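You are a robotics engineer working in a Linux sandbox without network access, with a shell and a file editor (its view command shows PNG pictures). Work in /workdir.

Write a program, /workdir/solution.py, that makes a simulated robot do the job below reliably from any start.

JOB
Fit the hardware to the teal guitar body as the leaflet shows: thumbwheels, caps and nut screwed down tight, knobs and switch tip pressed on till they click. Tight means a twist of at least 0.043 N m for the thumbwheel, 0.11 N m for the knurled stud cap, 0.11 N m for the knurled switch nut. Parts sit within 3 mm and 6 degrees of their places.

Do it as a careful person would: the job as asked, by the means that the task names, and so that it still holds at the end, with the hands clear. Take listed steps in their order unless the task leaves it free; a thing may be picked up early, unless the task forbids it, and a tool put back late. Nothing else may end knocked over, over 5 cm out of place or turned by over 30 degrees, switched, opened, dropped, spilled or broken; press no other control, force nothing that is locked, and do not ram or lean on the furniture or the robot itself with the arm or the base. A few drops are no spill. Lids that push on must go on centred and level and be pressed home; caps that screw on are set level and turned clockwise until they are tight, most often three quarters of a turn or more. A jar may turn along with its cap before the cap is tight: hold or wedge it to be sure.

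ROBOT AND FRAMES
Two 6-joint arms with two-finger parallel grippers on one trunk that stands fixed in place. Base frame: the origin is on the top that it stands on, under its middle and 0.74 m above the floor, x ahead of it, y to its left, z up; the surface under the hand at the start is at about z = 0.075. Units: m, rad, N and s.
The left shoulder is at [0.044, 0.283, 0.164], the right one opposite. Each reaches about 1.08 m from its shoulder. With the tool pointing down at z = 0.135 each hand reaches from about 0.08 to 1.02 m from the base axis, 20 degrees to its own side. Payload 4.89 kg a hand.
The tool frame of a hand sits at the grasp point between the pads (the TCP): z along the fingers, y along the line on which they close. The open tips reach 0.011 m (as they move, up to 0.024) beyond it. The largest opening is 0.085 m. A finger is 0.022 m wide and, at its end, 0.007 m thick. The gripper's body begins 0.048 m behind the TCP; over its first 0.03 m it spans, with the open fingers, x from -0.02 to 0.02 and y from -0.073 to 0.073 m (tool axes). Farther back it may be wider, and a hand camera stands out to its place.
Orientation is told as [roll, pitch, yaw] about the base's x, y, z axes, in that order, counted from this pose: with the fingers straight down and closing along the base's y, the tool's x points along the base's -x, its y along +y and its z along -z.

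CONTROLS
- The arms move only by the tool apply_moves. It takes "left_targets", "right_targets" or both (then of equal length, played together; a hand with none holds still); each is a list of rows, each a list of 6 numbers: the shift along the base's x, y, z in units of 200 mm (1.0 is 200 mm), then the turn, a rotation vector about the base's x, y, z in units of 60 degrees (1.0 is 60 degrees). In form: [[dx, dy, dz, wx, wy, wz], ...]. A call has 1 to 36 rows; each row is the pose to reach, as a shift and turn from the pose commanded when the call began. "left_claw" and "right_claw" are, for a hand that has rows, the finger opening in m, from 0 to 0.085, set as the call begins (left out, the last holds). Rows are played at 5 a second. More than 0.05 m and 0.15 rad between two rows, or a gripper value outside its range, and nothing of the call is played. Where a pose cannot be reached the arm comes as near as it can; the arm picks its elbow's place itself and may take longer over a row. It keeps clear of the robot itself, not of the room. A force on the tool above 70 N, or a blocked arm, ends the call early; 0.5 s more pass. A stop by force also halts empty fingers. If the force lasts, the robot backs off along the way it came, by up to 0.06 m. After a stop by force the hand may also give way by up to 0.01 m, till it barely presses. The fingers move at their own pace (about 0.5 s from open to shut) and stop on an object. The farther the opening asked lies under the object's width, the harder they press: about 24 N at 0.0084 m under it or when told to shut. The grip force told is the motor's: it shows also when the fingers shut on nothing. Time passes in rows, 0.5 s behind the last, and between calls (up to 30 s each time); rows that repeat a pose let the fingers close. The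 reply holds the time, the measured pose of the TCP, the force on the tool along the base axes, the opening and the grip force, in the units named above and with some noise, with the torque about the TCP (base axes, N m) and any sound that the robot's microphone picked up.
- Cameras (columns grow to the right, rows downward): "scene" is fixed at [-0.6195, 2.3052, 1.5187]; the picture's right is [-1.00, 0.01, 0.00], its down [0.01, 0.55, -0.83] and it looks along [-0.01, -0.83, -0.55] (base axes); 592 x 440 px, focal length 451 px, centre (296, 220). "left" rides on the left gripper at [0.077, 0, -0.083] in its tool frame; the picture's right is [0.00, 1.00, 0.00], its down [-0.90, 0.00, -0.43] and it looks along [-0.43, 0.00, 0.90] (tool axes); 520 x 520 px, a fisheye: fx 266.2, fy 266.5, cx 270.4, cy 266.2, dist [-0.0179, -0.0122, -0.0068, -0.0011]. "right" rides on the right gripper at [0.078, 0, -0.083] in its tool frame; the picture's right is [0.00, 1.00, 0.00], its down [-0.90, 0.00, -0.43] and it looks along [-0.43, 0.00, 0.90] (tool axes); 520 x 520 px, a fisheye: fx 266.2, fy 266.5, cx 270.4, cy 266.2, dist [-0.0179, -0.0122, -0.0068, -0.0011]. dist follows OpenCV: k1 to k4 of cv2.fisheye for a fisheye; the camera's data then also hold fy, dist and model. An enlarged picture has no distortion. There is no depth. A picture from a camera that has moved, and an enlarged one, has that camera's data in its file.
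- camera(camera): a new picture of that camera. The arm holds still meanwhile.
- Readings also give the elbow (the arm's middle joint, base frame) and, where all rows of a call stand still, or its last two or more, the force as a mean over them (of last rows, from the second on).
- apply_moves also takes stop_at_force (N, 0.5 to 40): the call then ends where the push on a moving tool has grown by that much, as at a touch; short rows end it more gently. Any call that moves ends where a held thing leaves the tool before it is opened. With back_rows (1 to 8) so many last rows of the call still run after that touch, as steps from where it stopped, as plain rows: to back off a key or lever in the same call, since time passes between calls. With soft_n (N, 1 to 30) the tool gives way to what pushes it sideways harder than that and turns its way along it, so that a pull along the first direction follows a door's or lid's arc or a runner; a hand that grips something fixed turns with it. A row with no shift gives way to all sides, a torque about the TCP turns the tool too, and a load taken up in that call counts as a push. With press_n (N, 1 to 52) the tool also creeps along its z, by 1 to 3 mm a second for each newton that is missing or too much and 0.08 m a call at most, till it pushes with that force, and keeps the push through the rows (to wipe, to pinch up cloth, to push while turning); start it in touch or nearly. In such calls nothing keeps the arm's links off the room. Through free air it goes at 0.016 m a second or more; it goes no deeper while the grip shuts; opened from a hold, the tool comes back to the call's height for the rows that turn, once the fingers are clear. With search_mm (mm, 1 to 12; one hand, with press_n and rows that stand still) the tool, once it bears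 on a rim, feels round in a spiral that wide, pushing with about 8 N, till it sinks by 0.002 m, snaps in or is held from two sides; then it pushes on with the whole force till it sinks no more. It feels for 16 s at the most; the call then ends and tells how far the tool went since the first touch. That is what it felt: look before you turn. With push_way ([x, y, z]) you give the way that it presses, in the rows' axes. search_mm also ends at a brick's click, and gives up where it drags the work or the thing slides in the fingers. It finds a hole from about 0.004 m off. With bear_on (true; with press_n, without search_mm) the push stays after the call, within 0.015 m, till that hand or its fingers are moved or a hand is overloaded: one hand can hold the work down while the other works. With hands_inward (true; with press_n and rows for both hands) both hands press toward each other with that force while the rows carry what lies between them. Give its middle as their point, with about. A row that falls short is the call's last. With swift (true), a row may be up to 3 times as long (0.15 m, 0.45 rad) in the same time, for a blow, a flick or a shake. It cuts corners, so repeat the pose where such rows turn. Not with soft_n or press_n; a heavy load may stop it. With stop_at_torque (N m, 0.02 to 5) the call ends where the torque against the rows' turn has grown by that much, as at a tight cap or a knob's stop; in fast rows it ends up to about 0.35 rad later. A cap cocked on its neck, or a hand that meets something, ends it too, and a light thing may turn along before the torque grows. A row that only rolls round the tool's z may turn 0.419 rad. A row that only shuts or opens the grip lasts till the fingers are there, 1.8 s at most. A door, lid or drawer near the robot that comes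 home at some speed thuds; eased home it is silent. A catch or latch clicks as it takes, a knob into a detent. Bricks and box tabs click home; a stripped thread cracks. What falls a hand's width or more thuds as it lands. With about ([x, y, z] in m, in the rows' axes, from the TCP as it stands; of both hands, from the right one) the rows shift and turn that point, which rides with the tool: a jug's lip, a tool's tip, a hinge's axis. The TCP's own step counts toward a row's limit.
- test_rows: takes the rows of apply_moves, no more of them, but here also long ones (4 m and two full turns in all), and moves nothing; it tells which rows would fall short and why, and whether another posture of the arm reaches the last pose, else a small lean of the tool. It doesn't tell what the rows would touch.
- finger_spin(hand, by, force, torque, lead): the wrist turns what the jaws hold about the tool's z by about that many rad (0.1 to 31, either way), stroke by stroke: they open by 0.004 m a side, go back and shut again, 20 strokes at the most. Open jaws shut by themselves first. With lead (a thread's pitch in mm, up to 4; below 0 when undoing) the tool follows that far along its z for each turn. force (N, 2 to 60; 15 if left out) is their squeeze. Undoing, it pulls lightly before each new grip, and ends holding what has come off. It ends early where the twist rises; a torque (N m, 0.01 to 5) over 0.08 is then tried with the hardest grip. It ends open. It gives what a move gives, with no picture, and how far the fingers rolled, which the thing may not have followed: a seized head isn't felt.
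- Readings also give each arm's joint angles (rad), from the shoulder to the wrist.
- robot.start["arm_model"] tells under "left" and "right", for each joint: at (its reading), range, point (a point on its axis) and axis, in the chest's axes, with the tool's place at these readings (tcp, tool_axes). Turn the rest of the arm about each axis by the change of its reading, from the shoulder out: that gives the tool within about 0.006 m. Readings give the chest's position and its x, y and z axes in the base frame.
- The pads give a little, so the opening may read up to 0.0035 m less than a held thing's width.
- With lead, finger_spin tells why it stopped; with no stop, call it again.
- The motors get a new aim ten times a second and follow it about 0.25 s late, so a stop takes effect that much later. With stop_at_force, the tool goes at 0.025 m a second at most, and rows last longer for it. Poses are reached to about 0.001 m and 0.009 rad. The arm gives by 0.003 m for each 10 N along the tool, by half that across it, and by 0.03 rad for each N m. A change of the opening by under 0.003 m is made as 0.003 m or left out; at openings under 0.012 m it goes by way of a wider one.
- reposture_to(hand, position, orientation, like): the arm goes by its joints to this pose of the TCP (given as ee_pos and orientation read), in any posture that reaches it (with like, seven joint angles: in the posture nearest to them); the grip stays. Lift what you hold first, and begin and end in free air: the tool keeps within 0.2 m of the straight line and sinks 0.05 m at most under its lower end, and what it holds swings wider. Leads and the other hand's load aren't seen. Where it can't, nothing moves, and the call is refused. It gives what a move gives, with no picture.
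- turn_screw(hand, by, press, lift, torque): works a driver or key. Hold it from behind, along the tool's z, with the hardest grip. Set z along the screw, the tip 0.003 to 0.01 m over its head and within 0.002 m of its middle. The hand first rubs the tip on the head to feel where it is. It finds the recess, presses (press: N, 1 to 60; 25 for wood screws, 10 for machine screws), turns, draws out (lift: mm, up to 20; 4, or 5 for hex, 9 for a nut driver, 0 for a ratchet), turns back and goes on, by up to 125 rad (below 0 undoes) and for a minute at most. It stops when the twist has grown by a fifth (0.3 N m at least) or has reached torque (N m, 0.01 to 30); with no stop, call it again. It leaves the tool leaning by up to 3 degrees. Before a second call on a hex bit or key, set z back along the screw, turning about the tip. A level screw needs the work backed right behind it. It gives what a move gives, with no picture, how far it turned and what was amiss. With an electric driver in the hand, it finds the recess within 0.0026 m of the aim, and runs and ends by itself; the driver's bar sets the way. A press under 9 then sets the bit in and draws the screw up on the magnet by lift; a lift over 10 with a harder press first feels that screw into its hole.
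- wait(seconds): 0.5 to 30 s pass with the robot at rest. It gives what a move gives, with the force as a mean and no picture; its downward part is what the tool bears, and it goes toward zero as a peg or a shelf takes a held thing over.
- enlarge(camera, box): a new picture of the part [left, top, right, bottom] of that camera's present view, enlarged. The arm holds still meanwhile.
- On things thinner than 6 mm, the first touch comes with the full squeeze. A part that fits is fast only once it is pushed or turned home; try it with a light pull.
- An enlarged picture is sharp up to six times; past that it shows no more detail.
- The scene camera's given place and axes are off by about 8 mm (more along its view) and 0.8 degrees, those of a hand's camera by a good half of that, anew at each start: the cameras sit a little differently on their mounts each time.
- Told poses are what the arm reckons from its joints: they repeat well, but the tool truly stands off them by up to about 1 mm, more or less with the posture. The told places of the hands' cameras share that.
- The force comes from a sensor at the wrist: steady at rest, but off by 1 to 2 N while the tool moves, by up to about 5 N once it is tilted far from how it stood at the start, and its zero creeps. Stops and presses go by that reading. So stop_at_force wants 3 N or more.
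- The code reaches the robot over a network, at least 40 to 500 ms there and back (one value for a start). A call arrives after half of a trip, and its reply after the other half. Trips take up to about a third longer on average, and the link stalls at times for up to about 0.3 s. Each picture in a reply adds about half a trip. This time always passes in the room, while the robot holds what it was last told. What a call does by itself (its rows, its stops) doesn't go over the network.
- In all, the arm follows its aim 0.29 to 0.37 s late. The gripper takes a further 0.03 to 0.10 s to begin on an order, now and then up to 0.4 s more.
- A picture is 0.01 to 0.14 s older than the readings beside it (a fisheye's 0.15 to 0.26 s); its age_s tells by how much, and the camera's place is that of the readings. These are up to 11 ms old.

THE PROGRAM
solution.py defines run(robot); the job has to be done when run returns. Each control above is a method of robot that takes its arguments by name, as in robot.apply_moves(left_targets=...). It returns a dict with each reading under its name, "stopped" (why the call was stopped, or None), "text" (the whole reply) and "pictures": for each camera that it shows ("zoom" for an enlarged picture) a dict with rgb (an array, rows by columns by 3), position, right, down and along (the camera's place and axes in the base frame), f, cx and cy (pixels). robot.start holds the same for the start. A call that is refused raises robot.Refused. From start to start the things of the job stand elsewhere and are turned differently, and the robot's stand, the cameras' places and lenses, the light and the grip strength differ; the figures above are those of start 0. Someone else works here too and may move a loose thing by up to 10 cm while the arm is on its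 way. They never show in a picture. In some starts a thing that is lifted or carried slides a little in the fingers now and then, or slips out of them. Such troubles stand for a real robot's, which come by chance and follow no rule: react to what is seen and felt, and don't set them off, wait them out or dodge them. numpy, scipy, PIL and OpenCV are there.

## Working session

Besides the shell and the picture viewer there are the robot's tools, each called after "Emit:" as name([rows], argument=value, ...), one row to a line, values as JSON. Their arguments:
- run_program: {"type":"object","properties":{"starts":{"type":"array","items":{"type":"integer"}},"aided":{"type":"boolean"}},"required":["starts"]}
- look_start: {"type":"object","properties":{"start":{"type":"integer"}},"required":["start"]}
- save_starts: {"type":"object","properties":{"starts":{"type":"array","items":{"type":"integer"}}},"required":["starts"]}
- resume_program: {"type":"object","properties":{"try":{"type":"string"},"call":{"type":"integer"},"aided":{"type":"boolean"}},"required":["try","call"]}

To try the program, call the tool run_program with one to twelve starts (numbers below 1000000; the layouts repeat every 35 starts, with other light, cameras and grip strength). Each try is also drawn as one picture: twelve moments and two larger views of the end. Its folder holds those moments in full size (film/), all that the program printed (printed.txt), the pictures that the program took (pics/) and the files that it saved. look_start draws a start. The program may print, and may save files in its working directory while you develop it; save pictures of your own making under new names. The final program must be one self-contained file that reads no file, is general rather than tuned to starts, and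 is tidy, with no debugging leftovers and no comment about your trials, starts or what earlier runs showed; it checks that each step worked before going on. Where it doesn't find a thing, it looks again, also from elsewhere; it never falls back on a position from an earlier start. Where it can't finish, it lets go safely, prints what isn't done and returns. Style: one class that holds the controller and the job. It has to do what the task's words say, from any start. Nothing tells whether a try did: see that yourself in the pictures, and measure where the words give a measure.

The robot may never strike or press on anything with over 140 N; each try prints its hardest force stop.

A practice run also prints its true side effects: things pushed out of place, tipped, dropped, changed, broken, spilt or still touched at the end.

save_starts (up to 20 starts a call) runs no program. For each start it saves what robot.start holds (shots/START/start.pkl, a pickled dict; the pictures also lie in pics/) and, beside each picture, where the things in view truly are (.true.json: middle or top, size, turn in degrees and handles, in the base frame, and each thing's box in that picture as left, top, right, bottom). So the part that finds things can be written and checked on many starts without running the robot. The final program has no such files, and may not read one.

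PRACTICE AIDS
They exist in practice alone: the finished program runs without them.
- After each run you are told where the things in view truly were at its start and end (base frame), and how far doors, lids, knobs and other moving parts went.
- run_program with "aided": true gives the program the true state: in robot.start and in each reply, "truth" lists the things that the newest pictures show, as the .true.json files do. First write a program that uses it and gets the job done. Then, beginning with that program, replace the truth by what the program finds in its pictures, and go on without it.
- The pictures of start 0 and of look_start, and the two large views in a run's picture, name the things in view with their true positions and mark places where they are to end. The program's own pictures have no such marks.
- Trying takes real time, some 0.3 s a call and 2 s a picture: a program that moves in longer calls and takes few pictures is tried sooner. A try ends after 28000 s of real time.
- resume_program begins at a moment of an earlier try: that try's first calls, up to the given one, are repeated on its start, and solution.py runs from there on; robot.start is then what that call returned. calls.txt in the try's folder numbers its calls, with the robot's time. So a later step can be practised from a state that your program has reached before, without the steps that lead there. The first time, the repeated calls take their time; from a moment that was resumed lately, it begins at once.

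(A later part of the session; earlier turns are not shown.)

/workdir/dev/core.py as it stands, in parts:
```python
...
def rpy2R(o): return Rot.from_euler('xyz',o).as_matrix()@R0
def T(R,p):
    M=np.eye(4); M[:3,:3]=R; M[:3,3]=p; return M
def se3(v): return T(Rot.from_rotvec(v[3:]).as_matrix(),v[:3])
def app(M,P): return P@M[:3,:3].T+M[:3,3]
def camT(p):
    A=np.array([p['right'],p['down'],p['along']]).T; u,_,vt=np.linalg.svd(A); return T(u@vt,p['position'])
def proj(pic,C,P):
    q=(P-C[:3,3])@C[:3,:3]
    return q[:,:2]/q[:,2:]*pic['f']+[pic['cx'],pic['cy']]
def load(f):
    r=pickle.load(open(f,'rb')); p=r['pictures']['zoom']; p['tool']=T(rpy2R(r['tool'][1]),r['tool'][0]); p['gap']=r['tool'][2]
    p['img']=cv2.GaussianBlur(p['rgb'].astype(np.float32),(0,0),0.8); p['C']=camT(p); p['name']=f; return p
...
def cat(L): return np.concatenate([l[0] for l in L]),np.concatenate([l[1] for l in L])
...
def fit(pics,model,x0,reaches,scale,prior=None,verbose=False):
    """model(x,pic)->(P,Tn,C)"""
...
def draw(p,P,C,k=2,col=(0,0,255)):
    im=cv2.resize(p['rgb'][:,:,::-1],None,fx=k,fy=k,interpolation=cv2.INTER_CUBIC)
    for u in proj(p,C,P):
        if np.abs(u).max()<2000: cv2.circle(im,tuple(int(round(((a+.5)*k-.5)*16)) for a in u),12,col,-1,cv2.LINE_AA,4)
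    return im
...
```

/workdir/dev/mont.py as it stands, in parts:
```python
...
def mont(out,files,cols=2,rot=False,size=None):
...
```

View /workdir/pics/m.png

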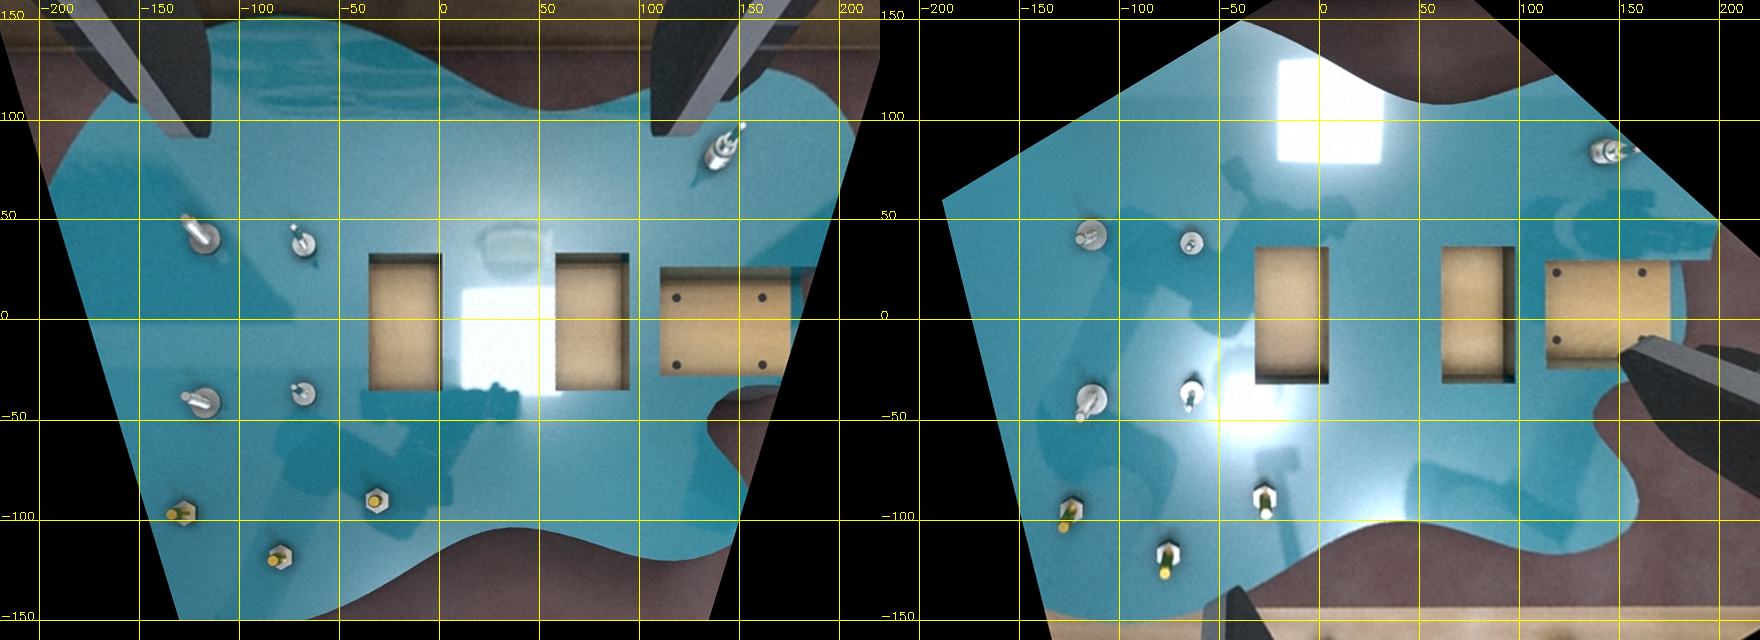

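```bash
cd /workdir; cat > dev/ba1.py <<'EOF'
import sys; sys.path.insert(0,'dev')
from core import *; from mont import mont
import glob
np.set_printoptions(precision=2,suppress=True,linewidth=200)
def rect(x0,x1,y0,y1,z,step=0.003): 
    n=lambda L:int(L/step)
    out=[]
    for a,b,k in(((x0,y0),(x1,y0),10),((x1,y0),(x1,y1),20),((x1,y1),(x0,y1),10),((x0,y1),(x0,y0),20)):
        a,b=np.array([*a,z]),np.array([*b,z]); s=np.linspace(.06,.94,k)[:,None]
        out.append((a+s*(b-a),np.tile((b-a)/np.linalg.norm(b-a),(k,1))))
    return cat(out)
def GM(g): return T(Rot.from_euler('z',g[2]).as_matrix(),[g[0],g[1],g[3]])
def cav(q):
    c1,c2,w,l,p0,pw=q
    s=np.linspace(0.003,0.055,14)[:,None]; ex=np.array([1.,0,0]); ey=np.array([0,1.,0]); s2=np.linspace(-.9,.9,14)[:,None]
    return cat([rect(c1-w/2,c1+w/2,-l/2,l/2,0),rect(c2-w/2,c2+w/2,-l/2,l/2,0),
      (np.array([p0,pw,0])+s*ex,np.tile(ex,(14,1))),(np.array([p0,-pw,0])+s*ex,np.tile(ex,(14,1))),(np.array([p0,0,0])+s2*pw*ey,np.tile(ey,(14,1)))])
Q0=np.array([-0.0155,0.078,0.037,0.069,0.112,0.0275])
def coarse(p,C,P,Tn,rng=20):
    uv=proj(p,C,P); t=proj(p,C,P+1e-4*Tn)-uv; t/=np.linalg.norm(t,axis=1,keepdims=True)
    gx=cv2.Sobel(p['img'],cv2.CV_32F,1,0)/8; gy=cv2.Sobel(p['img'],cv2.CV_32F,0,1)/8
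    E=((gx*gx-gy*gy).sum(2)+2j*(gx*gy).sum(2))/((gx*gx+gy*gy).sum(2)+36)
    w=np.conj((-t[:,1]+1j*t[:,0])**2); best=(-9,0,0)
    for dx in range(-rng,rng+1):
        for dy in range(-rng,rng+1):
            q=np.clip(np.round(uv+[dx,dy]).astype(int),0,519); s=(E[q[:,1],q[:,0]]*w).real.mean()
            if s>best[0]: best=(s,dx,dy)
    return uv+best[1:],best
if __name__=='__main__':
  out={}
  for run in('008_start0','008_start35'):
    for h in('left','right'):
        pics=[load(f) for f in sorted(glob.glob(f'runs/{run}/{h}_v*.pkl'))]
        g0=np.array([0.45,0.051,-np.pi/2,0.045]); P,Tn=cav(Q0); M=GM(g0)
        tg=[coarse(p,p['C'],app(M,P),Tn@M[:3,:3].T) for p in pics]
        f=lambda x:np.concatenate([(proj(p,p['C']@se3(x[:6]),app(GM(g0+x[6:]),P))-t[0]).ravel() for p,t in zip(pics,tg)]+[x/0.003*3])
        x=least_squares(f,np.zeros(10),x_scale=0.003).x
        def model(x,p):
            M=GM(x[6:10]); P,Tn=cav(np.r_[Q0[0],x[10:]]); return app(M,P),Tn@M[:3,:3].T,p['C']@se3(x[:6])
        x,sd=fit(pics,model,np.r_[x[:6],g0+x[6:],Q0[1:]],[5,4,3,2,2],[.005]*3+[.01]*3+[.005,.005,.02,.005]+[.002]*5,verbose=False)
        x,sd=fit(pics,model,x,[2],[.005]*3+[.01]*3+[.005,.005,.02,.005]+[.002]*5,verbose=True)
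        print(run,h,x*1000,'\n   sd',sd*1000)
        out[run,h]=x
        if h=='left' and run=='008_start0': mont('pics/m.png',[draw(p,model(x,p)[0],model(x,p)[2])[200:900] for p in pics[0:6:3]],cols=2)
  pickle.dump(out,open('dev/ba1.pkl','wb'))
EOF
python3 dev/ba1.py
```

```text
2 inl 0.99 med 0.113
008_start0 left [   -2.78    -0.48     1.89    -1.44     3.25    -0.12   450.53    51.09 -1568.24    41.78    78.44    37.3     69.25   112.29    27.53] 
   sd [0.11 0.13 0.28 0.47 0.49 1.34 0.03 0.03 1.43 0.08 0.12 0.05 0.1  0.16 0.04]
2 inl 1.0 med 0.107
008_start0 right [   -3.36     6.16    -3.1     -6.27     3.46     0.73   450.15    50.26 -1569.33    42.21    78.35    37.33    69.25   112.19    27.45] 
   sd [0.11 0.13 0.29 0.45 0.49 1.32 0.03 0.03 1.4  0.08 0.12 0.05 0.1  0.16 0.04]
2 inl 0.98 med 0.132
008_start35 left [   -1.94    -4.04     3.71    -5.75    -7.29    -7.34   449.22    51.23 -1568.13    42.08    79.03    37.55    69.77   113.06    27.65] 
   sd [0.11 0.13 0.27 0.48 0.51 1.25 0.03 0.03 1.35 0.08 0.12 0.05 0.1  0.16 0.04]
2 inl 0.99 med 0.128
008_start35 right [    6.88    -0.47     2.94    -6.27    -0.42    -8.53   449.02    52.16 -1569.89    41.8     78.38    37.27    69.16   112.21    27.39] 
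   sd [0.12 0.13 0.27 0.46 0.53 1.3  0.03 0.03 1.39 0.08 0.12 0.05 0.09 0.16 0.04]
```

```bash
cd /workdir; cat > dev/ba2.py <<'EOF'
from ba1 import *
X=pickle.load(open('dev/ba1.pkl','rb'))
import core
for (run,h),x0 in X.items():
    pics=[load(f) for f in sorted(glob.glob(f'runs/{run}/{h}_v*.pkl'))]
    def model(x,p):
        M=GM(x[6:10]); P,Tn=cav(np.r_[Q0[0],x[10:15]]); C=p['C']@se3(x[:6])
        # lens: scale + radial + shift in camera frame
        def lens(P):
            q=(P-C[:3,3])@C[:3,:3]; u=q[:,:2]/q[:,2:]; r=np.linalg.norm(u,axis=1,keepdims=True); th=np.arctan(r)
            v=u/r*th*(1+x[15]+x[16]*th*th)+x[17:19]; t2=np.linalg.norm(v,axis=1,keepdims=True)
            return np.c_[v/t2*np.tan(t2),np.ones(len(u))]*q[:,2:]
        P=app(M,P); Tn=Tn@M[:3,:3].T; a=lens(P)
        return a,(lens(P+1e-4*Tn)-a)/1e-4,np.eye(4)
    for sc in([.02,1e-7,1e-7,1e-7],[.02,.02,.01,.01]):
        x,sd=fit(pics,model,np.r_[x0,0,0,0,0],[2,2,2],[.005]*3+[.01]*3+[.005,.005,.02,.005]+[.002]*5+sc,verbose=False)
        x,sd=fit(pics,model,x,[2],[.005]*3+[.01]*3+[.005,.005,.02,.005]+[.002]*5+sc,verbose=True)
        print(run,h,x*1000,'\n   sd',sd*1000)
    # per-picture residual camera shift
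    for p in pics:
        y,_=fit([p],lambda y,p:model(np.r_[x[:6],x[6:10]+y,x[10:]],p),np.zeros(4),[2,2],[.002,.002,.01,.002]); print('     ',p['name'][-6:-4],y*1000)
EOF
python3 dev/ba2.py
```

```text
2 inl 0.99 med 0.111
008_start0 left [   -2.78    -0.51     1.85    -1.41     3.24    -0.09   450.53    51.07 -1568.29    41.77    78.34    37.26    69.18   112.15    27.49     1.24    -0.      -0.      -0.  ] 
   sd [0.11 0.13 0.32 0.48 0.49 1.34 0.03 0.05 1.43 0.08 0.22 0.1  0.17 0.32 0.08 2.57 0.   0.   0.  ]
2 inl 1.0 med 0.107
008_start0 left [   -2.88    -0.62     2.11     3.85    -8.17     1.91   450.53    51.04 -1570.44    41.73    78.31    37.26    69.16   112.14    27.48     1.13    -3.75   -11.47    -5.5 ] 
   sd [0.11 0.14 0.37 2.07 2.1  1.39 0.03 0.05 1.46 0.08 0.24 0.1  0.17 0.35 0.09 2.86 2.41 2.08 2.2 ]
      v0 [-0.08  0.05  0.75 -0.09]
      v1 [ 0.27  0.05 -1.45 -0.07]
      v2 [-0.03 -0.02  0.17 -0.1 ]
      v3 [-0.01 -0.07  0.4  -0.02]
      v4 [ 0.01 -0.05  0.04  0.01]
      v5 [-0.01  0.01  0.14  0.  ]
      v6 [-0.1  -0.01 -0.1   0.18]
2 inl 1.0 med 0.109
008_start0 right [   -3.34     6.12    -3.28    -6.21     3.39     0.92   450.15    50.24 -1569.52    42.19    78.21    37.27    69.14   111.98    27.4      2.2     -0.      -0.       0.  ] 
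   sd [0.11 0.13 0.34 0.46 0.49 1.32 0.03 0.05 1.41 0.08 0.23 0.1  0.17 0.32 0.08 2.7  0.   0.   0.  ]
2 inl 1.0 med 0.107
008_start0 right [   -3.34     6.08    -3.11    -5.86     2.67     0.88   450.15    50.23 -1569.55    42.19    78.19    37.27    69.13   111.99    27.41     2.08    -2.36    -0.67    -0.47] 
   sd [0.11 0.15 0.39 1.73 2.07 1.36 0.03 0.05 1.47 0.08 0.27 0.12 0.19 0.39 0.09 3.29 2.03 2.04 2.04]
      v0 [-0.11 -0.13  0.46 -0.01]
      v1 [0.02 0.04 0.2  0.08]
      v2 [ 0.12  0.   -0.47 -0.04]
      v3 [-0.14 -0.03  0.4  -0.27]
      v4 [ 0.15  0.11 -1.19  0.3 ]
      v5 [ 0.   -0.03  0.27 -0.02]
      v6 [-0.05  0.14  0.58 -0.  ]
2 inl 0.99 med 0.134
008_start35 left [   -1.95    -4.05     3.72    -5.81    -7.26    -7.39   449.22    51.23 -1568.09    42.08    79.04    37.56    69.77   113.07    27.66    -0.12    -0.      -0.      -0.  ] 
   sd [0.11 0.13 0.32 0.49 0.51 1.25 0.03 0.04 1.35 0.08 0.22 0.09 0.16 0.31 0.08 2.5  0.   0.   0.  ]
2 inl 0.99 med 0.125
008_start35 left [   -2.03    -4.09     4.18    -1.16   -17.24    -5.61   449.22    51.19 -1569.92    42.03    78.91    37.52    69.65   112.96    27.65     0.02    -4.85    -9.95    -4.57] 
   sd [0.11 0.14 0.37 1.98 2.14 1.29 0.03 0.05 1.37 0.08 0.23 0.1  0.17 0.33 0.08 2.72 2.47 2.13 2.09]
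      v0 [ 0.1  -0.09 -0.22 -0.09]
      v1 [ 0.33 -0.03 -2.22 -0.22]
      v2 [-0.08  0.    0.35 -0.09]
      v3 [-0.04  0.04  0.76  0.27]
      v4 [-0.03  0.1   0.18 -0.11]
      v5 [-0.01  0.04  0.31  0.07]
      v6 [ 0.05 -0.03 -0.79 -0.09]
2 inl 0.99 med 0.125
008_start35 right [    6.88    -0.45     3.09    -6.47    -0.38    -8.29   449.03    52.2  -1570.25    41.81    78.58    37.36    69.3    112.5     27.44    -2.65     0.      -0.      -0.  ] 
   sd [0.12 0.13 0.33 0.47 0.53 1.32 0.03 0.04 1.41 0.08 0.2  0.09 0.15 0.29 0.07 2.51 0.   0.   0.  ]
2 inl 0.99 med 0.121
008_start35 right [    6.77    -0.51     3.32    -3.54    -3.3     -7.2    449.01    52.22 -1571.32    41.77    78.84    37.46    69.5    112.84    27.53    -6.15     0.85    -3.18    -3.27] 
   sd [0.12 0.15 0.38 1.63 2.02 1.37 0.03 0.05 1.46 0.08 0.23 0.1  0.17 0.32 0.08 2.84 1.94 1.99 1.85]
      v0 [ 0.02  0.02 -0.04  0.03]
      v1 [-0.06 -0.1   0.58 -0.33]
      v2 [ 0.14  0.04 -0.87  0.1 ]
      v3 [-0.07 -0.06  0.41 -0.03]
      v4 [-0.05  0.08  0.52  0.14]
      v5 [ 0.    0.02 -0.4   0.01]
      v6 [ 0.12 -0.17 -2.11 -0.14]
```

```bash
cd /workdir; cat > dev/ba3.py <<'EOF'
from ba1 import *
X=pickle.load(open('dev/ba1.pkl','rb'))
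def line(a,b,k):
    a,b=np.array(a,float),np.array(b,float); s=np.linspace(0,1,k)[:,None]
    return a+s*(b-a),np.tile((b-a)/np.linalg.norm(b-a),(k,1))
def finger(y0,zt,q,tilt):
    hw,t1,t2,L,rr=q; out=[]
    for s in(1,-1):
        Y=lambda t:s*(y0+t)
        k=(rr*(1-np.cos(0.62)),rr*(1-np.sin(0.62)))
        out+=[line((hw,Y(t1),zt-L+.002),(hw,Y(t1),zt-.008),16),line((hw,Y(t2),zt-L+.002),(hw,Y(t2),zt-.008),16),
              line((-hw,Y(0),zt-L+.002),(-hw,Y(0),zt-.008),16),line((-.009,Y(0),zt-L),(.009,Y(0),zt-L),10),
              line((-.004,Y(0),zt),(.004,Y(0),zt),8),line((hw,Y(t1+.0007),zt-L),(hw,Y(t2-.0007),zt-L),5),
              line((hw-k[0],Y(.0007),zt-k[1]),(hw-k[0],Y(t2-.0007),zt-k[1]),8)]
    P,Tn=cat(out); P[:,1]+=np.sign(P[:,1])*tilt*(P[:,2]-zt)
    return P,Tn
if __name__=='__main__':
  ims=[]
  for (run,h),x0 in list(X.items())[:1]:
    for n,zt in(('fa',0.011),('fb',0.011),('fc',0.0235),('f85',0.011),('f40',0.022),('f00',0.024)):
        p=load(f'runs/{run}/{h}_{n}.pkl'); C=np.linalg.inv(p['tool'])@p['C']@se3(x0[:6])
        P,Tn=finger(p['gap']/2,zt,[.011,.0015,.0075,.0375,.004],0)
        ims.append(draw(p,P,C)[::-1,::-1])
  mont('pics/m.png',ims,cols=3,size=640)
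EOF
python3 dev/ba3.py
```

```text
(no output)
```

View /workdir/pics/m.png

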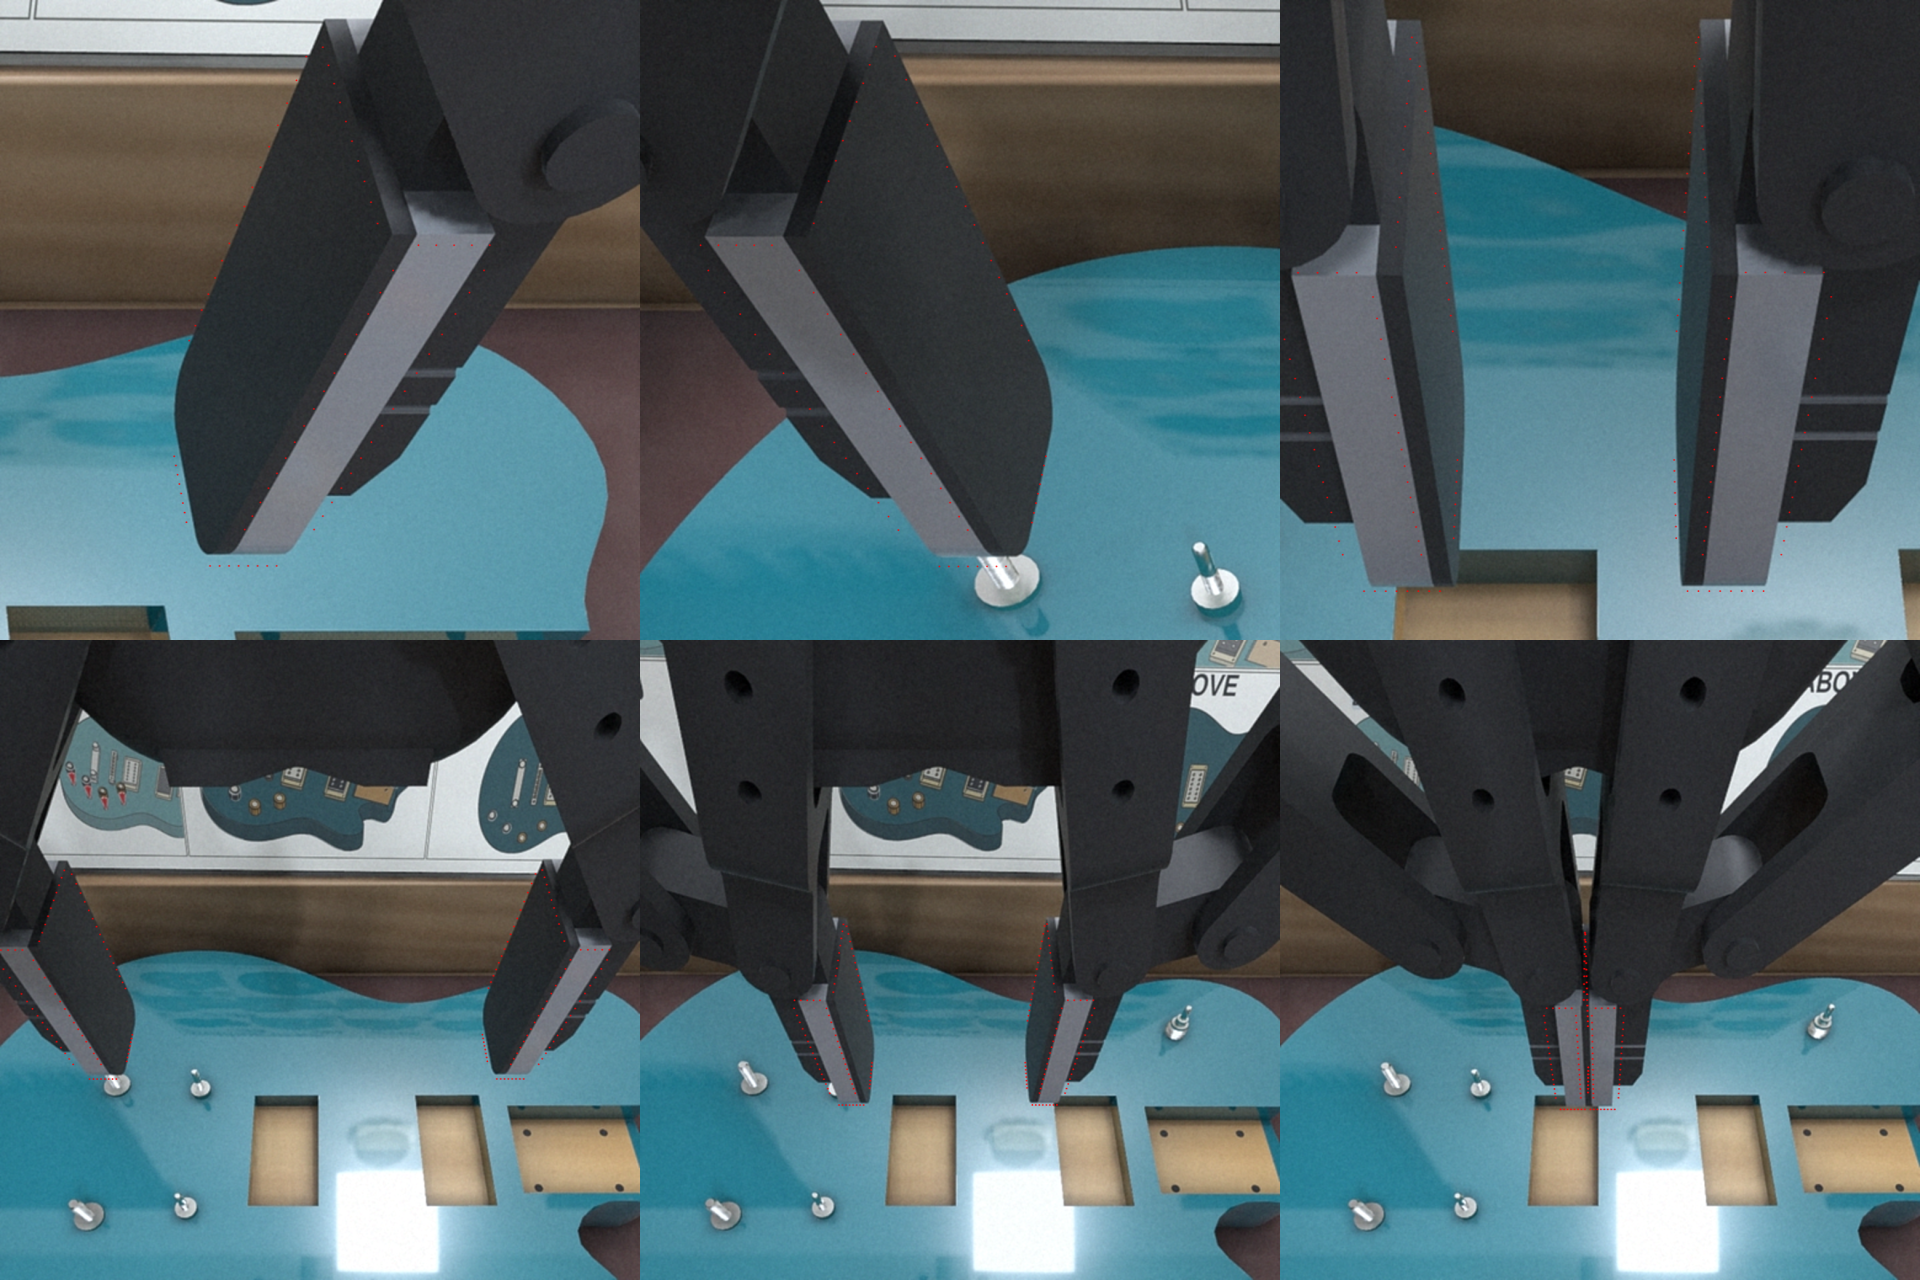

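```bash
cd /workdir; cat > dev/ba4.py <<'EOF'
from ba3 import *
keys=list(X)
gaps={'fa':0,'fb':0,'f85':0,'f60':1,'f40':2,'fc':3,'f18':3}
pics=[]
for i,(run,h) in enumerate(keys):
    for n in gaps:
        p=load(f'runs/{run}/{h}_{n}.pkl'); p['k']=i; p['g']=gaps[n]; pics.append(p)
    for f in sorted(glob.glob(f'runs/{run}/{h}_v*.pkl')):
        p=load(f); p['k']=i; p['g']=None; pics.append(p)
# x: 4*10 (mount+guitar), 5 cav, 5 finger, 4*(y0,zt,tilt)
x0=np.r_[np.concatenate([X[k][:10] for k in keys]),[.0784,.0372,.0692,.1122,.0275],[.011,.0013,.0066,.0375,.006],[.0426,.0102,0,.030,.018,0,.020,.0213,0,.009,.0233,0]]
sc=np.r_[np.tile([.003]*3+[.01]*3+[.005,.005,.02,.005],4),[.002]*5,[.001]*5,[.001,.002,.02]*4]
def model(x,p):
    m=x[p['k']*10:p['k']*10+10]; C=p['C']@se3(m[:6])
    if p['g'] is None:
        M=GM(m[6:]); P,Tn=cav(np.r_[Q0[0],x[40:45]]); return app(M,P),Tn@M[:3,:3].T,C
    y0,zt,tl=x[50+3*p['g']:53+3*p['g']]; P,Tn=finger(y0,zt,x[45:50],tl)
    return P,Tn,np.linalg.inv(p['tool'])@C
x,sd=fit(pics,model,x0,[10,8,6,4,3,2,2],sc,verbose=True)
x,sd=fit(pics,model,x,[2,2],sc,verbose=True)
for i,k in enumerate(keys): print(k,x[i*10:i*10+10]*1000,'\n      was',X[k][:10]*1000)
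print(x[40:]*1000); print(sd[40:]*1000)
pickle.dump(x,open('dev/ba4.pkl','wb'))
# fingers alone
for i,k in enumerate(keys):
  for names in(('fa','fb'),('fa','fb','fc'),('f85',),('f85','f18')):
    ps=[p for p in pics if p['k']==i and p['name'].split('_')[-1][:-4] in names]
    def m2(y,p):
        z=x.copy(); z[i*10:i*10+6]=y; return model(z,p)
    y,s=fit(ps,m2,x[i*10:i*10+6],[3,2,2],[.01]*3+[.02]*3); print(k,names,(y-x[i*10:i*10+6])*1000,s*1000)
EOF
time python3 dev/ba4.py
```

```text
10 inl 0.86 med 0.25
8 inl 0.91 med 0.238
6 inl 0.92 med 0.233
4 inl 0.92 med 0.223
3 inl 0.93 med 0.213
2 inl 0.92 med 0.204
2 inl 0.92 med 0.204
2 inl 0.92 med 0.203
2 inl 0.92 med 0.205
('008_start0', 'left') [   -2.16    -1.54     1.19    -4.84     0.8      1.33   450.48    51.26 -1570.36    41.17] 
      was [   -2.78    -0.48     1.89    -1.44     3.25    -0.12   450.53    51.09 -1568.24    41.78]
('008_start0', 'right') [   -2.5      5.81    -5.14    -8.79    -0.11     3.51   450.14    50.39 -1572.93    42.47] 
      was [   -3.36     6.16    -3.1     -6.27     3.46     0.73   450.15    50.26 -1569.33    42.21]
('008_start35', 'left') [   -2.17    -3.2      4.38    -1.94    -6.78    -5.35   449.28    51.22 -1569.93    41.75] 
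      was [   -1.94    -4.04     3.71    -5.75    -7.29    -7.34   449.22    51.23 -1568.13    42.08]
('008_start35', 'right') [    5.32     0.36     0.51    -4.88     5.73   -10.5    449.05    52.18 -1566.29    42.38] 
      was [    6.88    -0.47     2.94    -6.27    -0.42    -8.53   449.02    52.16 -1569.89    41.8 ]
[ 78.97  37.53  69.66 113.02  27.62  11.11   1.57   6.65  37.85   5.07  43.03  10.96  -0.42  30.45  19.01   0.24  20.37  22.6    1.     9.31  24.37   2.75]
[0.06 0.03 0.05 0.09 0.02 0.01 0.01 0.01 0.04 0.05 0.04 0.1  0.39 0.03 0.1  0.6  0.02 0.1  0.66 0.01 0.1  0.24]
('008_start0', 'left') ('fa', 'fb') [-0.25  0.35 -0.08  3.94  2.4   0.42] [0.07 0.05 0.02 0.55 0.55 0.29]
('008_start0', 'left') ('fa', 'fb', 'fc') [-0.21  0.34 -0.08  3.76  2.1   0.5 ] [0.04 0.05 0.02 0.5  0.33 0.16]
('008_start0', 'left') ('f85',) [-0.34  0.41 -0.07  4.29  3.47 -0.07] [0.18 0.13 0.05 1.33 1.35 0.68]
('008_start0', 'left') ('f85', 'f18') [-0.31  0.3  -0.04  2.83  3.25  0.02] [0.1  0.1  0.05 1.02 0.8  0.42]
('008_start0', 'right') ('fa', 'fb') [-0.47  0.26 -0.03  2.42  3.41 -0.96] [0.07 0.06 0.02 0.65 0.55 0.27]
('008_start0', 'right') ('fa', 'fb', 'fc') [-0.22  0.18 -0.02  1.71  1.71 -0.05] [0.05 0.06 0.02 0.63 0.37 0.19]
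('008_start0', 'right') ('f85',) [-0.51  0.25 -0.01  2.08  4.14 -1.08] [0.18 0.14 0.05 1.39 1.31 0.61]
('008_start0', 'right') ('f85', 'f18') [-0.15  0.57 -0.1   5.67  1.84  0.53] [0.11 0.11 0.05 1.08 0.88 0.45]
('008_start35', 'left') ('fa', 'fb') [ 0.27 -0.17  0.1  -1.37 -2.74 -0.06] [0.07 0.05 0.02 0.57 0.54 0.29]
('008_start35', 'left') ('fa', 'fb', 'fc') [ 0.3  -0.25  0.14 -2.31 -2.84  0.2 ] [0.04 0.04 0.02 0.39 0.36 0.18]
('008_start35', 'left') ('f85',) [ 0.21 -0.12  0.11 -1.29 -1.78 -0.43] [0.18 0.14 0.06 1.48 1.33 0.68]
('008_start35', 'left') ('f85', 'f18') [ 0.24 -0.2   0.16 -2.27 -2.02 -0.21] [0.1  0.1  0.05 1.08 0.79 0.42]
('008_start35', 'right') ('fa', 'fb') [ 0.56 -0.05  0.07 -0.63 -4.66  0.98] [0.07 0.05 0.02 0.56 0.52 0.26]
('008_start35', 'right') ('fa', 'fb', 'fc') [ 0.26 -0.    0.03  0.05 -2.54 -0.04] [0.04 0.04 0.02 0.43 0.31 0.17]
('008_start35', 'right') ('f85',) [ 0.48 -0.1   0.09 -1.44 -3.73  0.57] [0.18 0.15 0.07 1.59 1.34 0.68]
('008_start35', 'right') ('f85', 'f18') [ 0.34  0.1  -0.    0.8  -3.2  -0.61] [0.1  0.12 0.05 1.14 0.8  0.44]
real	0m9.645s
user	0m10.634s
sys	0m0.282s
```

```bash
cd /workdir; cat > dev/ba5.py <<'EOF'
from ba3 import *
keys=list(X); xx=pickle.load(open('dev/ba4.pkl','rb'))
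gaps={'fa':0,'fb':0,'f85':0,'f60':1,'f40':2,'fc':3,'f18':3}
pics=[]
for i,(run,h) in enumerate(keys):
    for n in gaps:
        p=load(f'runs/{run}/{h}_{n}.pkl'); p['k']=i; p['g']=gaps[n]; pics.append(p)
for fs in(1e-7,.02):
  x0=np.r_[np.concatenate([np.r_[xx[i*10:i*10+6],0,0,0,0] for i in range(4)]),xx[45:]]
  x0[40]=0.011
  sc=np.r_[np.tile([.003]*3+[.01]*3+[fs,fs,fs/2,fs/2],4),1e-7,[.001]*4,[.001,.002,.02]*4]
  def model(x,p):
    m=x[p['k']*10:p['k']*10+10]; C=np.linalg.inv(p['tool'])@p['C']@se3(m[:6])
    y0,zt,tl=x[45+3*p['g']:48+3*p['g']]; P,Tn=finger(y0,zt,x[40:45],tl)
    def lens(P):
            q=(P-C[:3,3])@C[:3,:3]; u=q[:,:2]/q[:,2:]; r=np.linalg.norm(u,axis=1,keepdims=True); th=np.arctan(r)
            v=u/r*th*(1+m[6]+m[7]*th*th)+m[8:10]; t2=np.linalg.norm(v,axis=1,keepdims=True)
            return np.c_[v/t2*np.tan(t2),np.ones(len(u))]*q[:,2:]
    a=lens(P); return a,(lens(P+1e-4*Tn)-a)/1e-4,np.eye(4)
  x,sd=fit(pics,model,x0,[6,4,3,2,2],sc)
  x,sd=fit(pics,model,x,[2],sc,verbose=True)
  for i,k in enumerate(keys): print(k,x[i*10:i*10+10]*1000,'\n      mv',X[k][:6]*1000,'sd',sd[i*10+6:i*10+10]*1000)
  print(x[40:]*1000)
  if fs<1e-3: pickle.dump(x,open('dev/ba5.pkl','wb'))
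for p in pics: 
    if p['name'].endswith('fa.pkl'): print((np.linalg.inv(p['tool'])@p['C'])[:3].ravel()*1000)
print([p['gap'] for p in pics])
EOF
time python3 dev/ba5.py
```

```text
2 inl 0.91 med 0.185
('008_start0', 'left') [-2.41 -0.75  1.84 -0.63  3.47  1.66  0.    0.   -0.    0.  ] 
      mv [-2.78 -0.48  1.89 -1.44  3.25 -0.12] sd [0. 0. 0. 0.]
('008_start0', 'right') [-2.8   6.62 -4.46 -4.23  2.8   3.66 -0.    0.    0.   -0.  ] 
      mv [-3.36  6.16 -3.1  -6.27  3.46  0.73] sd [0. 0. 0. 0.]
('008_start35', 'left') [-1.82 -2.82  5.19 -1.84 -9.71 -5.05  0.   -0.    0.    0.  ] 
      mv [-1.94 -4.04  3.71 -5.75 -7.29 -7.34] sd [0. 0. 0. 0.]
('008_start35', 'right') [  5.65   0.97   1.21  -2.46   2.13 -10.58  -0.     0.    -0.    -0.  ] 
      mv [ 6.88 -0.47  2.94 -6.27 -0.42 -8.53] sd [0. 0. 0. 0.]
[11.    1.58  6.61 37.53  4.94 42.67 10.66  0.84 30.19 18.67  0.73 20.18 22.29  0.39  9.18 24.05  0.51]
2 inl 0.94 med 0.167
('008_start0', 'left') [ -2.43  -1.08   2.13 -11.35   2.11   1.88  -4.71  17.49  -1.62   6.88] 
      mv [-2.78 -0.48  1.89 -1.44  3.25 -0.12] sd [2.37 1.75 2.1  2.98]
('008_start0', 'right') [-2.79  5.9  -4.11 -6.62 -3.12  3.96 -6.43 23.82 -6.   -4.11] 
      mv [-3.36  6.16 -3.1  -6.27  3.46  0.73] sd [2.58 2.39 2.7  3.78]
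('008_start35', 'left') [-1.86 -3.27  6.04 -9.57 -9.92 -5.06 -7.57  8.99 -0.58  2.76] 
      mv [-1.94 -4.04  3.71 -5.75 -7.29 -7.34] sd [2.39 1.58 2.03 2.95]
('008_start35', 'right') [  5.63   0.08   1.9    1.73  -4.27  -9.44  -8.45  15.54  -6.45 -12.07] 
      mv [ 6.88 -0.47  2.94 -6.27 -0.42 -8.53] sd [2.32 1.62 2.36 3.27]
[11.    1.58  6.6  37.05  4.78 42.66 10.48  0.78 30.18 18.34 -0.26 20.17 21.88 -0.52  9.17 23.66  0.09]
[  -1.36 -902.84 -429.97   76.5  1000.     -0.38   -2.37    0.02    1.97 -429.97  902.84  -83.8 ]
[  -1.14 -902.88 -429.89   77.4  1000.     -1.02   -0.51   -0.46    0.02 -429.89  902.88  -82.4 ]
[  -0.75 -903.25 -429.12   77.3  1000.     -1.27    0.92   -0.02   -1.37 -429.12  903.25  -83.7 ]
[  -1.63 -903.01 -429.61   77.1  1000.     -1.91    0.2     0.42   -1.   -429.61  903.01  -82.5 ]
[0.0852, 0.0852, 0.0852, 0.0605, 0.0404, 0.0185, 0.0185, 0.0852, 0.0852, 0.0852, 0.0601, 0.04, 0.0179, 0.0179, 0.0851, 0.0851, 0.0851, 0.0603, 0.0403, 0.0185, 0.0185, 0.0851, 0.0851, 0.0851, 0.0599, 0.04, 0.0181, 0.0181]
real	0m8.926s
user	0m10.126s
sys	0m0.098s
```

```bash
cd /workdir; python3 - <<'EOF'
import sys; sys.path.insert(0,'dev')
from ba3 import *
for run in('008_start0','008_start35'):
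  for h in('left','right'):
    A=[]
    for f in sorted(glob.glob(f'runs/{run}/{h}_*.pkl')):
        p=load(f); M=np.linalg.inv(p['tool'])@p['C']; A.append(np.r_[M[:3,3],Rot.from_matrix(M[:3,:3]).as_rotvec()]*1000)
    A=np.array(A); print(run,h,A.mean(0),A.std(0),np.abs(A-A.mean(0)).max(0))
for s in (0,1,2,3,4,5,35):
  st=pickle.load(open(f'shots/{s}/start.pkl','rb'))
  print(s,[ (np.linalg.inv(T(rpy2R(st[h+'_orientation']),st[h+'_ee_pos']))@camT(st['pictures'][h]))[:3,3]*1000 for h in('left','right')])
EOF
sed -i "s/P,Tn=finger(y0,zt,x\[40:45\],tl)/P,Tn=finger(y0+p['gap']\/2,zt,x[40:45],tl)/; s/x0\[40\]=0.011/x0[40]=0.011; x0[45::3]=0/; s/for fs in(1e-7,.02)/for fs in(1e-7,)/" dev/ba5.py; python3 dev/ba5.py | head -12
```

```text
008_start0 left [  76.74    0.09  -83.52 -348.   -349.99 1543.18] [0.24 0.18 0.2  1.16 0.71 0.56] [0.48 0.42 0.41 2.25 2.12 1.45]
008_start0 right [  77.52   -0.31  -82.43 -348.44 -349.09 1543.12] [0.27 0.24 0.16 0.59 0.7  0.63] [0.59 0.7  0.33 1.4  2.01 1.38]
008_start35 left [  77.14   -0.14  -83.63 -348.18 -347.62 1543.62] [0.28 0.25 0.17 1.21 1.38 0.67] [0.81 0.57 0.43 3.31 4.81 1.58]
008_start35 right [  76.92    0.4   -82.63 -349.36 -347.76 1543.92] [0.36 0.23 0.16 1.5  1.21 0.7 ] [0.69 0.51 0.32 3.46 3.58 1.84]
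0 [array([ 76.5 ,   0.05, -83.3 ]), array([ 77.3 ,  -0.34, -82.4 ])]
1 [array([ 76.8,   0. , -83.6]), array([ 76.9 ,  -0.05, -82.8 ])]
2 [array([ 76.67,  -0.22, -83.15]), array([ 77. ,  -0.2, -82.4])]
3 [array([ 76.6,  -0.3, -83.5]), array([ 76.8,  -0.6, -82.8])]
4 [array([ 76.8 ,  -0.26, -83.4 ]), array([ 76.9 ,  -0.18, -82.9 ])]
5 [array([ 77.4 ,  -0.32, -83.5 ]), array([ 77.2,  -0.2, -82.7])]
35 [array([ 77.3 ,  -0.22, -83.5 ]), array([ 77.13,   0.35, -82.55])]
2 inl 0.88 med 0.208
('008_start0', 'left') [-2.42 -0.92  1.86 -1.71  3.51  1.69  0.    0.   -0.   -0.  ] 
      mv [-2.78 -0.48  1.89 -1.44  3.25 -0.12] sd [0. 0. 0. 0.]
('008_start0', 'right') [-3.14  6.25 -4.31 -7.51  4.82  1.92 -0.   -0.   -0.    0.  ] 
      mv [-3.36  6.16 -3.1  -6.27  3.46  0.73] sd [0. 0. 0. 0.]
('008_start35', 'left') [-1.84 -2.96  5.3  -3.04 -9.52 -5.13  0.    0.    0.   -0.  ] 
      mv [-1.94 -4.04  3.71 -5.75 -7.29 -7.34] sd [0. 0. 0. 0.]
('008_start35', 'right') [ 5.98  0.63  1.49 -6.04  0.06 -8.75 -0.   -0.    0.   -0.  ] 
      mv [ 6.88 -0.47  2.94 -6.27 -0.42 -8.53] sd [0. 0. 0. 0.]
[11.    1.58  6.61 37.46  4.95  0.07 10.69 -0.77  0.05 18.69  0.58  0.03 22.28  0.15 -0.06 24.07  0.14]
[  -1.36 -902.84 -429.97   76.5  1000.     -0.38   -2.37    0.02    1.97 -429.97  902.84  -83.8 ]
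[  -1.14 -902.88 -429.89   77.4  1000.     -1.02   -0.51   -0.46    0.02 -429.89  902.88  -82.4 ]
```

```bash
cd /workdir; cat > dev/ba6.py <<'EOF'
from ba3 import *
keys=list(X)
MT={'left':T(np.array([[0,-.9030,-.4296],[1,0,0],[0,-.4296,.9030]]),[.0770,0,-.0835]),'right':T(np.array([[0,-.9030,-.4296],[1,0,0],[0,-.4296,.9030]]),[.0772,0,-.0826])}
if __name__=='__main__':
  for (run,h),x0 in X.items():
    pics=[load(f) for f in sorted(glob.glob(f'runs/{run}/{h}_v*.pkl'))]
    for mode in(0,1):
        def model(x,p):
            M=GM(x[6:10]); P,Tn=cav(np.r_[Q0[0],x[10:15]]); C=(p['C'] if mode==0 else p['tool']@MT[h])@se3(x[:6])
            return app(M,P),Tn@M[:3,:3].T,C
        x,sd=fit(pics,model,x0,[3,2,2],[.005]*3+[.01]*3+[.005,.005,.02,.005]+[.002]*5)
        Y=[fit([p],lambda y,p:model(np.r_[x[:6],x[6:10]+y,x[10:]],p),np.zeros(4),[2,2],[.002,.002,.01,.002])[0] for p in pics]
        print(run,h,mode,x*1000,np.std(Y,0)*1000)
  xx=pickle.load(open('dev/ba5.pkl','rb'))
  gaps={'fa':0,'fb':0,'f85':0,'f60':1,'f40':2,'fc':3,'f18':3}
  pics=[]
  for i,(run,h) in enumerate(keys):
    for n in gaps:
        p=load(f'runs/{run}/{h}_{n}.pkl'); p['k']=i; p['g']=gaps[n]; p['h']=h; pics.append(p)
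  x0=np.r_[np.concatenate([xx[i*10:i*10+6] for i in range(4)]),xx[40:]]
  sc=np.r_[np.tile([.003]*3+[.01]*3,4),1e-7,[.001]*4,[.001,.002,.02]*4]
  def model(x,p):
    m=x[p['k']*6:p['k']*6+6]; y0,zt,tl=x[29+3*p['g']:32+3*p['g']]; P,Tn=finger(y0+p['gap']/2,zt,x[24:29],tl)
    return P,Tn,MT[p['h']]@se3(m)
  x,sd=fit(pics,model,x0,[6,4,3,2,2],sc); x,sd=fit(pics,model,x,[2],sc,verbose=True)
  for i,k in enumerate(keys): print(k,x[i*6:i*6+6]*1000,'\n      mv',X[k][:6]*1000)
  print(x[24:]*1000); pickle.dump(x,open('dev/ba6.pkl','wb'))
  for i,k in enumerate(keys):
   for names in(('fa','fb'),('fc',),('f85','f18')):
    ps=[p for p in pics if p['k']==i and p['name'].split('_')[-1][:-4] in names]
    def m2(y,p):
        z=x.copy(); z[i*6:i*6+6]=y; return model(z,p)
    y,s=fit(ps,m2,x[i*6:i*6+6],[3,2,2],[.01]*3+[.02]*3); print(k,names,(y-x[i*6:i*6+6])*1000)
EOF
python3 dev/ba6.py
```

```text
008_start0 left 0 [   -2.77    -0.47     1.88    -1.38     3.23    -0.24   450.53    51.09 -1567.98    41.78    78.45    37.31    69.25   112.31    27.49] [0.12 0.05 0.36 0.11]
008_start0 left 1 [   -2.7     -0.66     3.12    -1.85     3.      -4.43   450.2     51.1  -1563.47    41.59    78.02    37.13    68.94   111.77    27.35] [0.13 0.1  0.81 0.16]
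008_start0 right 0 [   -3.35     6.17    -3.13    -6.24     3.42     0.85   450.15    50.26 -1569.47    42.21    78.37    37.34    69.26   112.21    27.45] [0.11 0.09 0.57 0.19]
008_start0 right 1 [   -3.27     5.99    -3.08    -5.98     3.56    -0.71   449.86    50.8  -1567.29    42.24    78.31    37.3     69.21   112.13    27.43] [0.12 0.04 0.81 0.18]
008_start35 left 0 [   -1.94    -4.01     3.73    -5.62    -7.3     -7.37   449.22    51.23 -1568.04    42.06    79.03    37.55    69.75   113.05    27.64] [0.13 0.05 0.51 0.18]
008_start35 left 1 [   -2.05    -3.6      5.6     -3.55    -7.98    -0.13   450.18    50.95 -1574.44    41.29    78.63    37.4     69.38   112.53    27.51] [0.1  0.14 0.67 0.24]
008_start35 right 0 [    6.88    -0.44     2.92    -6.19    -0.44    -8.49   449.02    52.16 -1569.91    41.8     78.39    37.28    69.17   112.22    27.39] [0.08 0.09 0.92 0.19]
008_start35 right 1 [    6.88    -0.02     2.83    -6.85    -0.72    -8.     449.77    51.33 -1569.72    41.98    78.47    37.29    69.2    112.34    27.44] [0.1  0.06 0.99 0.18]
2 inl 0.87 med 0.197
('008_start0', 'left') [-2.37 -0.18  1.6   0.33  0.97  2.17] 
      mv [-2.78 -0.48  1.89 -1.44  3.25 -0.12]
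('008_start0', 'right') [-3.58  5.97 -4.32 -7.56  4.4   3.46] 
      mv [-3.36  6.16 -3.1  -6.27  3.46  0.73]
('008_start35', 'left') [-1.85 -3.05  4.82 -0.87 -8.65 -3.89] 
      mv [-1.94 -4.04  3.71 -5.75 -7.29 -7.34]
('008_start35', 'right') [ 6.08  0.78  1.42 -4.47  2.45 -8.32] 
      mv [ 6.88 -0.47  2.94 -6.27 -0.42 -8.53]
[11.    1.59  6.63 37.56  4.9   0.15 10.76  0.5   0.1  18.81  1.17  0.09 22.42  0.98 -0.05 24.16  0.67]
('008_start0', 'left') ('fa', 'fb') [-0.04 -0.03  0.05 -0.34  0.11 -0.3 ]
('008_start0', 'left') ('fc',) [-0.04 -0.19 -0.18 -1.39  0.22 -0.25]
('008_start0', 'left') ('f85', 'f18') [-0.07  0.02  0.05 -0.06  0.72 -0.5 ]
('008_start0', 'right') ('fa', 'fb') [ 0.2   0.2  -0.1   2.22 -1.92  0.13]
('008_start0', 'right') ('fc',) [ 0.48  0.99  1.4   6.59 -3.44  2.7 ]
('008_start0', 'right') ('f85', 'f18') [-0.02  0.08 -0.04  0.5   0.15 -0.43]
('008_start35', 'left') ('fa', 'fb') [-0.07 -0.01  0.   -0.12  0.27 -0.36]
('008_start35', 'left') ('fc',) [-0.05  0.06 -0.02  0.53  0.35 -0.19]
('008_start35', 'left') ('f85', 'f18') [-0.05  0.04  0.02  0.02  0.65 -0.38]
('008_start35', 'right') ('fa', 'fb') [ 0.15  0.06 -0.02  0.67 -1.09  0.62]
('008_start35', 'right') ('fc',) [ 0.15  1.25  1.2   9.18 -0.91  2.26]
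('008_start35', 'right') ('f85', 'f18') [-0.11  0.02 -0.01  0.03  1.2  -0.4 ]
```

```bash
cd /workdir
cat > dev/ba7.py <<'EOF'
from ba6 import *
xm=pickle.load(open('dev/ba6.pkl','rb'))
pics=[]
for i,(run,h) in enumerate(keys):
    for f in sorted(glob.glob(f'runs/{run}/{h}_[cv]*.pkl')):
        p=load(f); p['k']=i; p['C']=p['tool']@MT[h]@se3(xm[i*6:i*6+6]); pics.append(p)
G=GM([0.45,0.051+0.0155,-np.pi/2,0.042])
SITES=dict(p1=(-.0505,.037),p2=(-.0505,-.037),s1=(-.1005,.041),s2=(-.1005,-.041),k1=(-.0145,-.09),k2=(-.0625,-.118),k3=(-.1115,-.096),k4=(-.153,-.062),sw=(.1555,.081))
if __name__=='__main__':
  ims=[]
  for n,(u,v) in SITES.items():
    c=[]
    for p in pics:
        P=app(G,np.array([[u,v,0.008]])); uv=proj(p,p['C'],P)[0]; d=P[0]-p['C'][:3,3]; s=p['f']/(d@p['C'][:3,2])
        if (uv>60).all() and (uv<460).all(): c.append((s*np.hypot(*d[:2])/np.linalg.norm(d),s,uv,p))
    c.sort(key=lambda a:-a[0])
    for _,s,uv,p in c[:2]:
        r=0.018*s; k=300/(2*r); A=np.array([[k,0,150-k*uv[0]],[0,k,150-k*uv[1]]])
        im=cv2.warpAffine(p['rgb'][:,:,::-1],A,(300,300),flags=cv2.INTER_CUBIC)
        for z in np.arange(0,0.0251,0.005):
            q=proj(p,p['C'],app(G,np.array([[u,v,z]])))[0]*k+A[:,2]; cv2.circle(im,(int(q[0]),int(q[1])),2,(0,0,255),-1)
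        im=im[::-1,::-1].copy(); cv2.putText(im,n,(5,20),0,.7,(0,255,255),2); ims.append(im)
  mont('pics/m.png',ims,cols=6)
EOF
python3 dev/ba7.py
```

```text
(no output)
```

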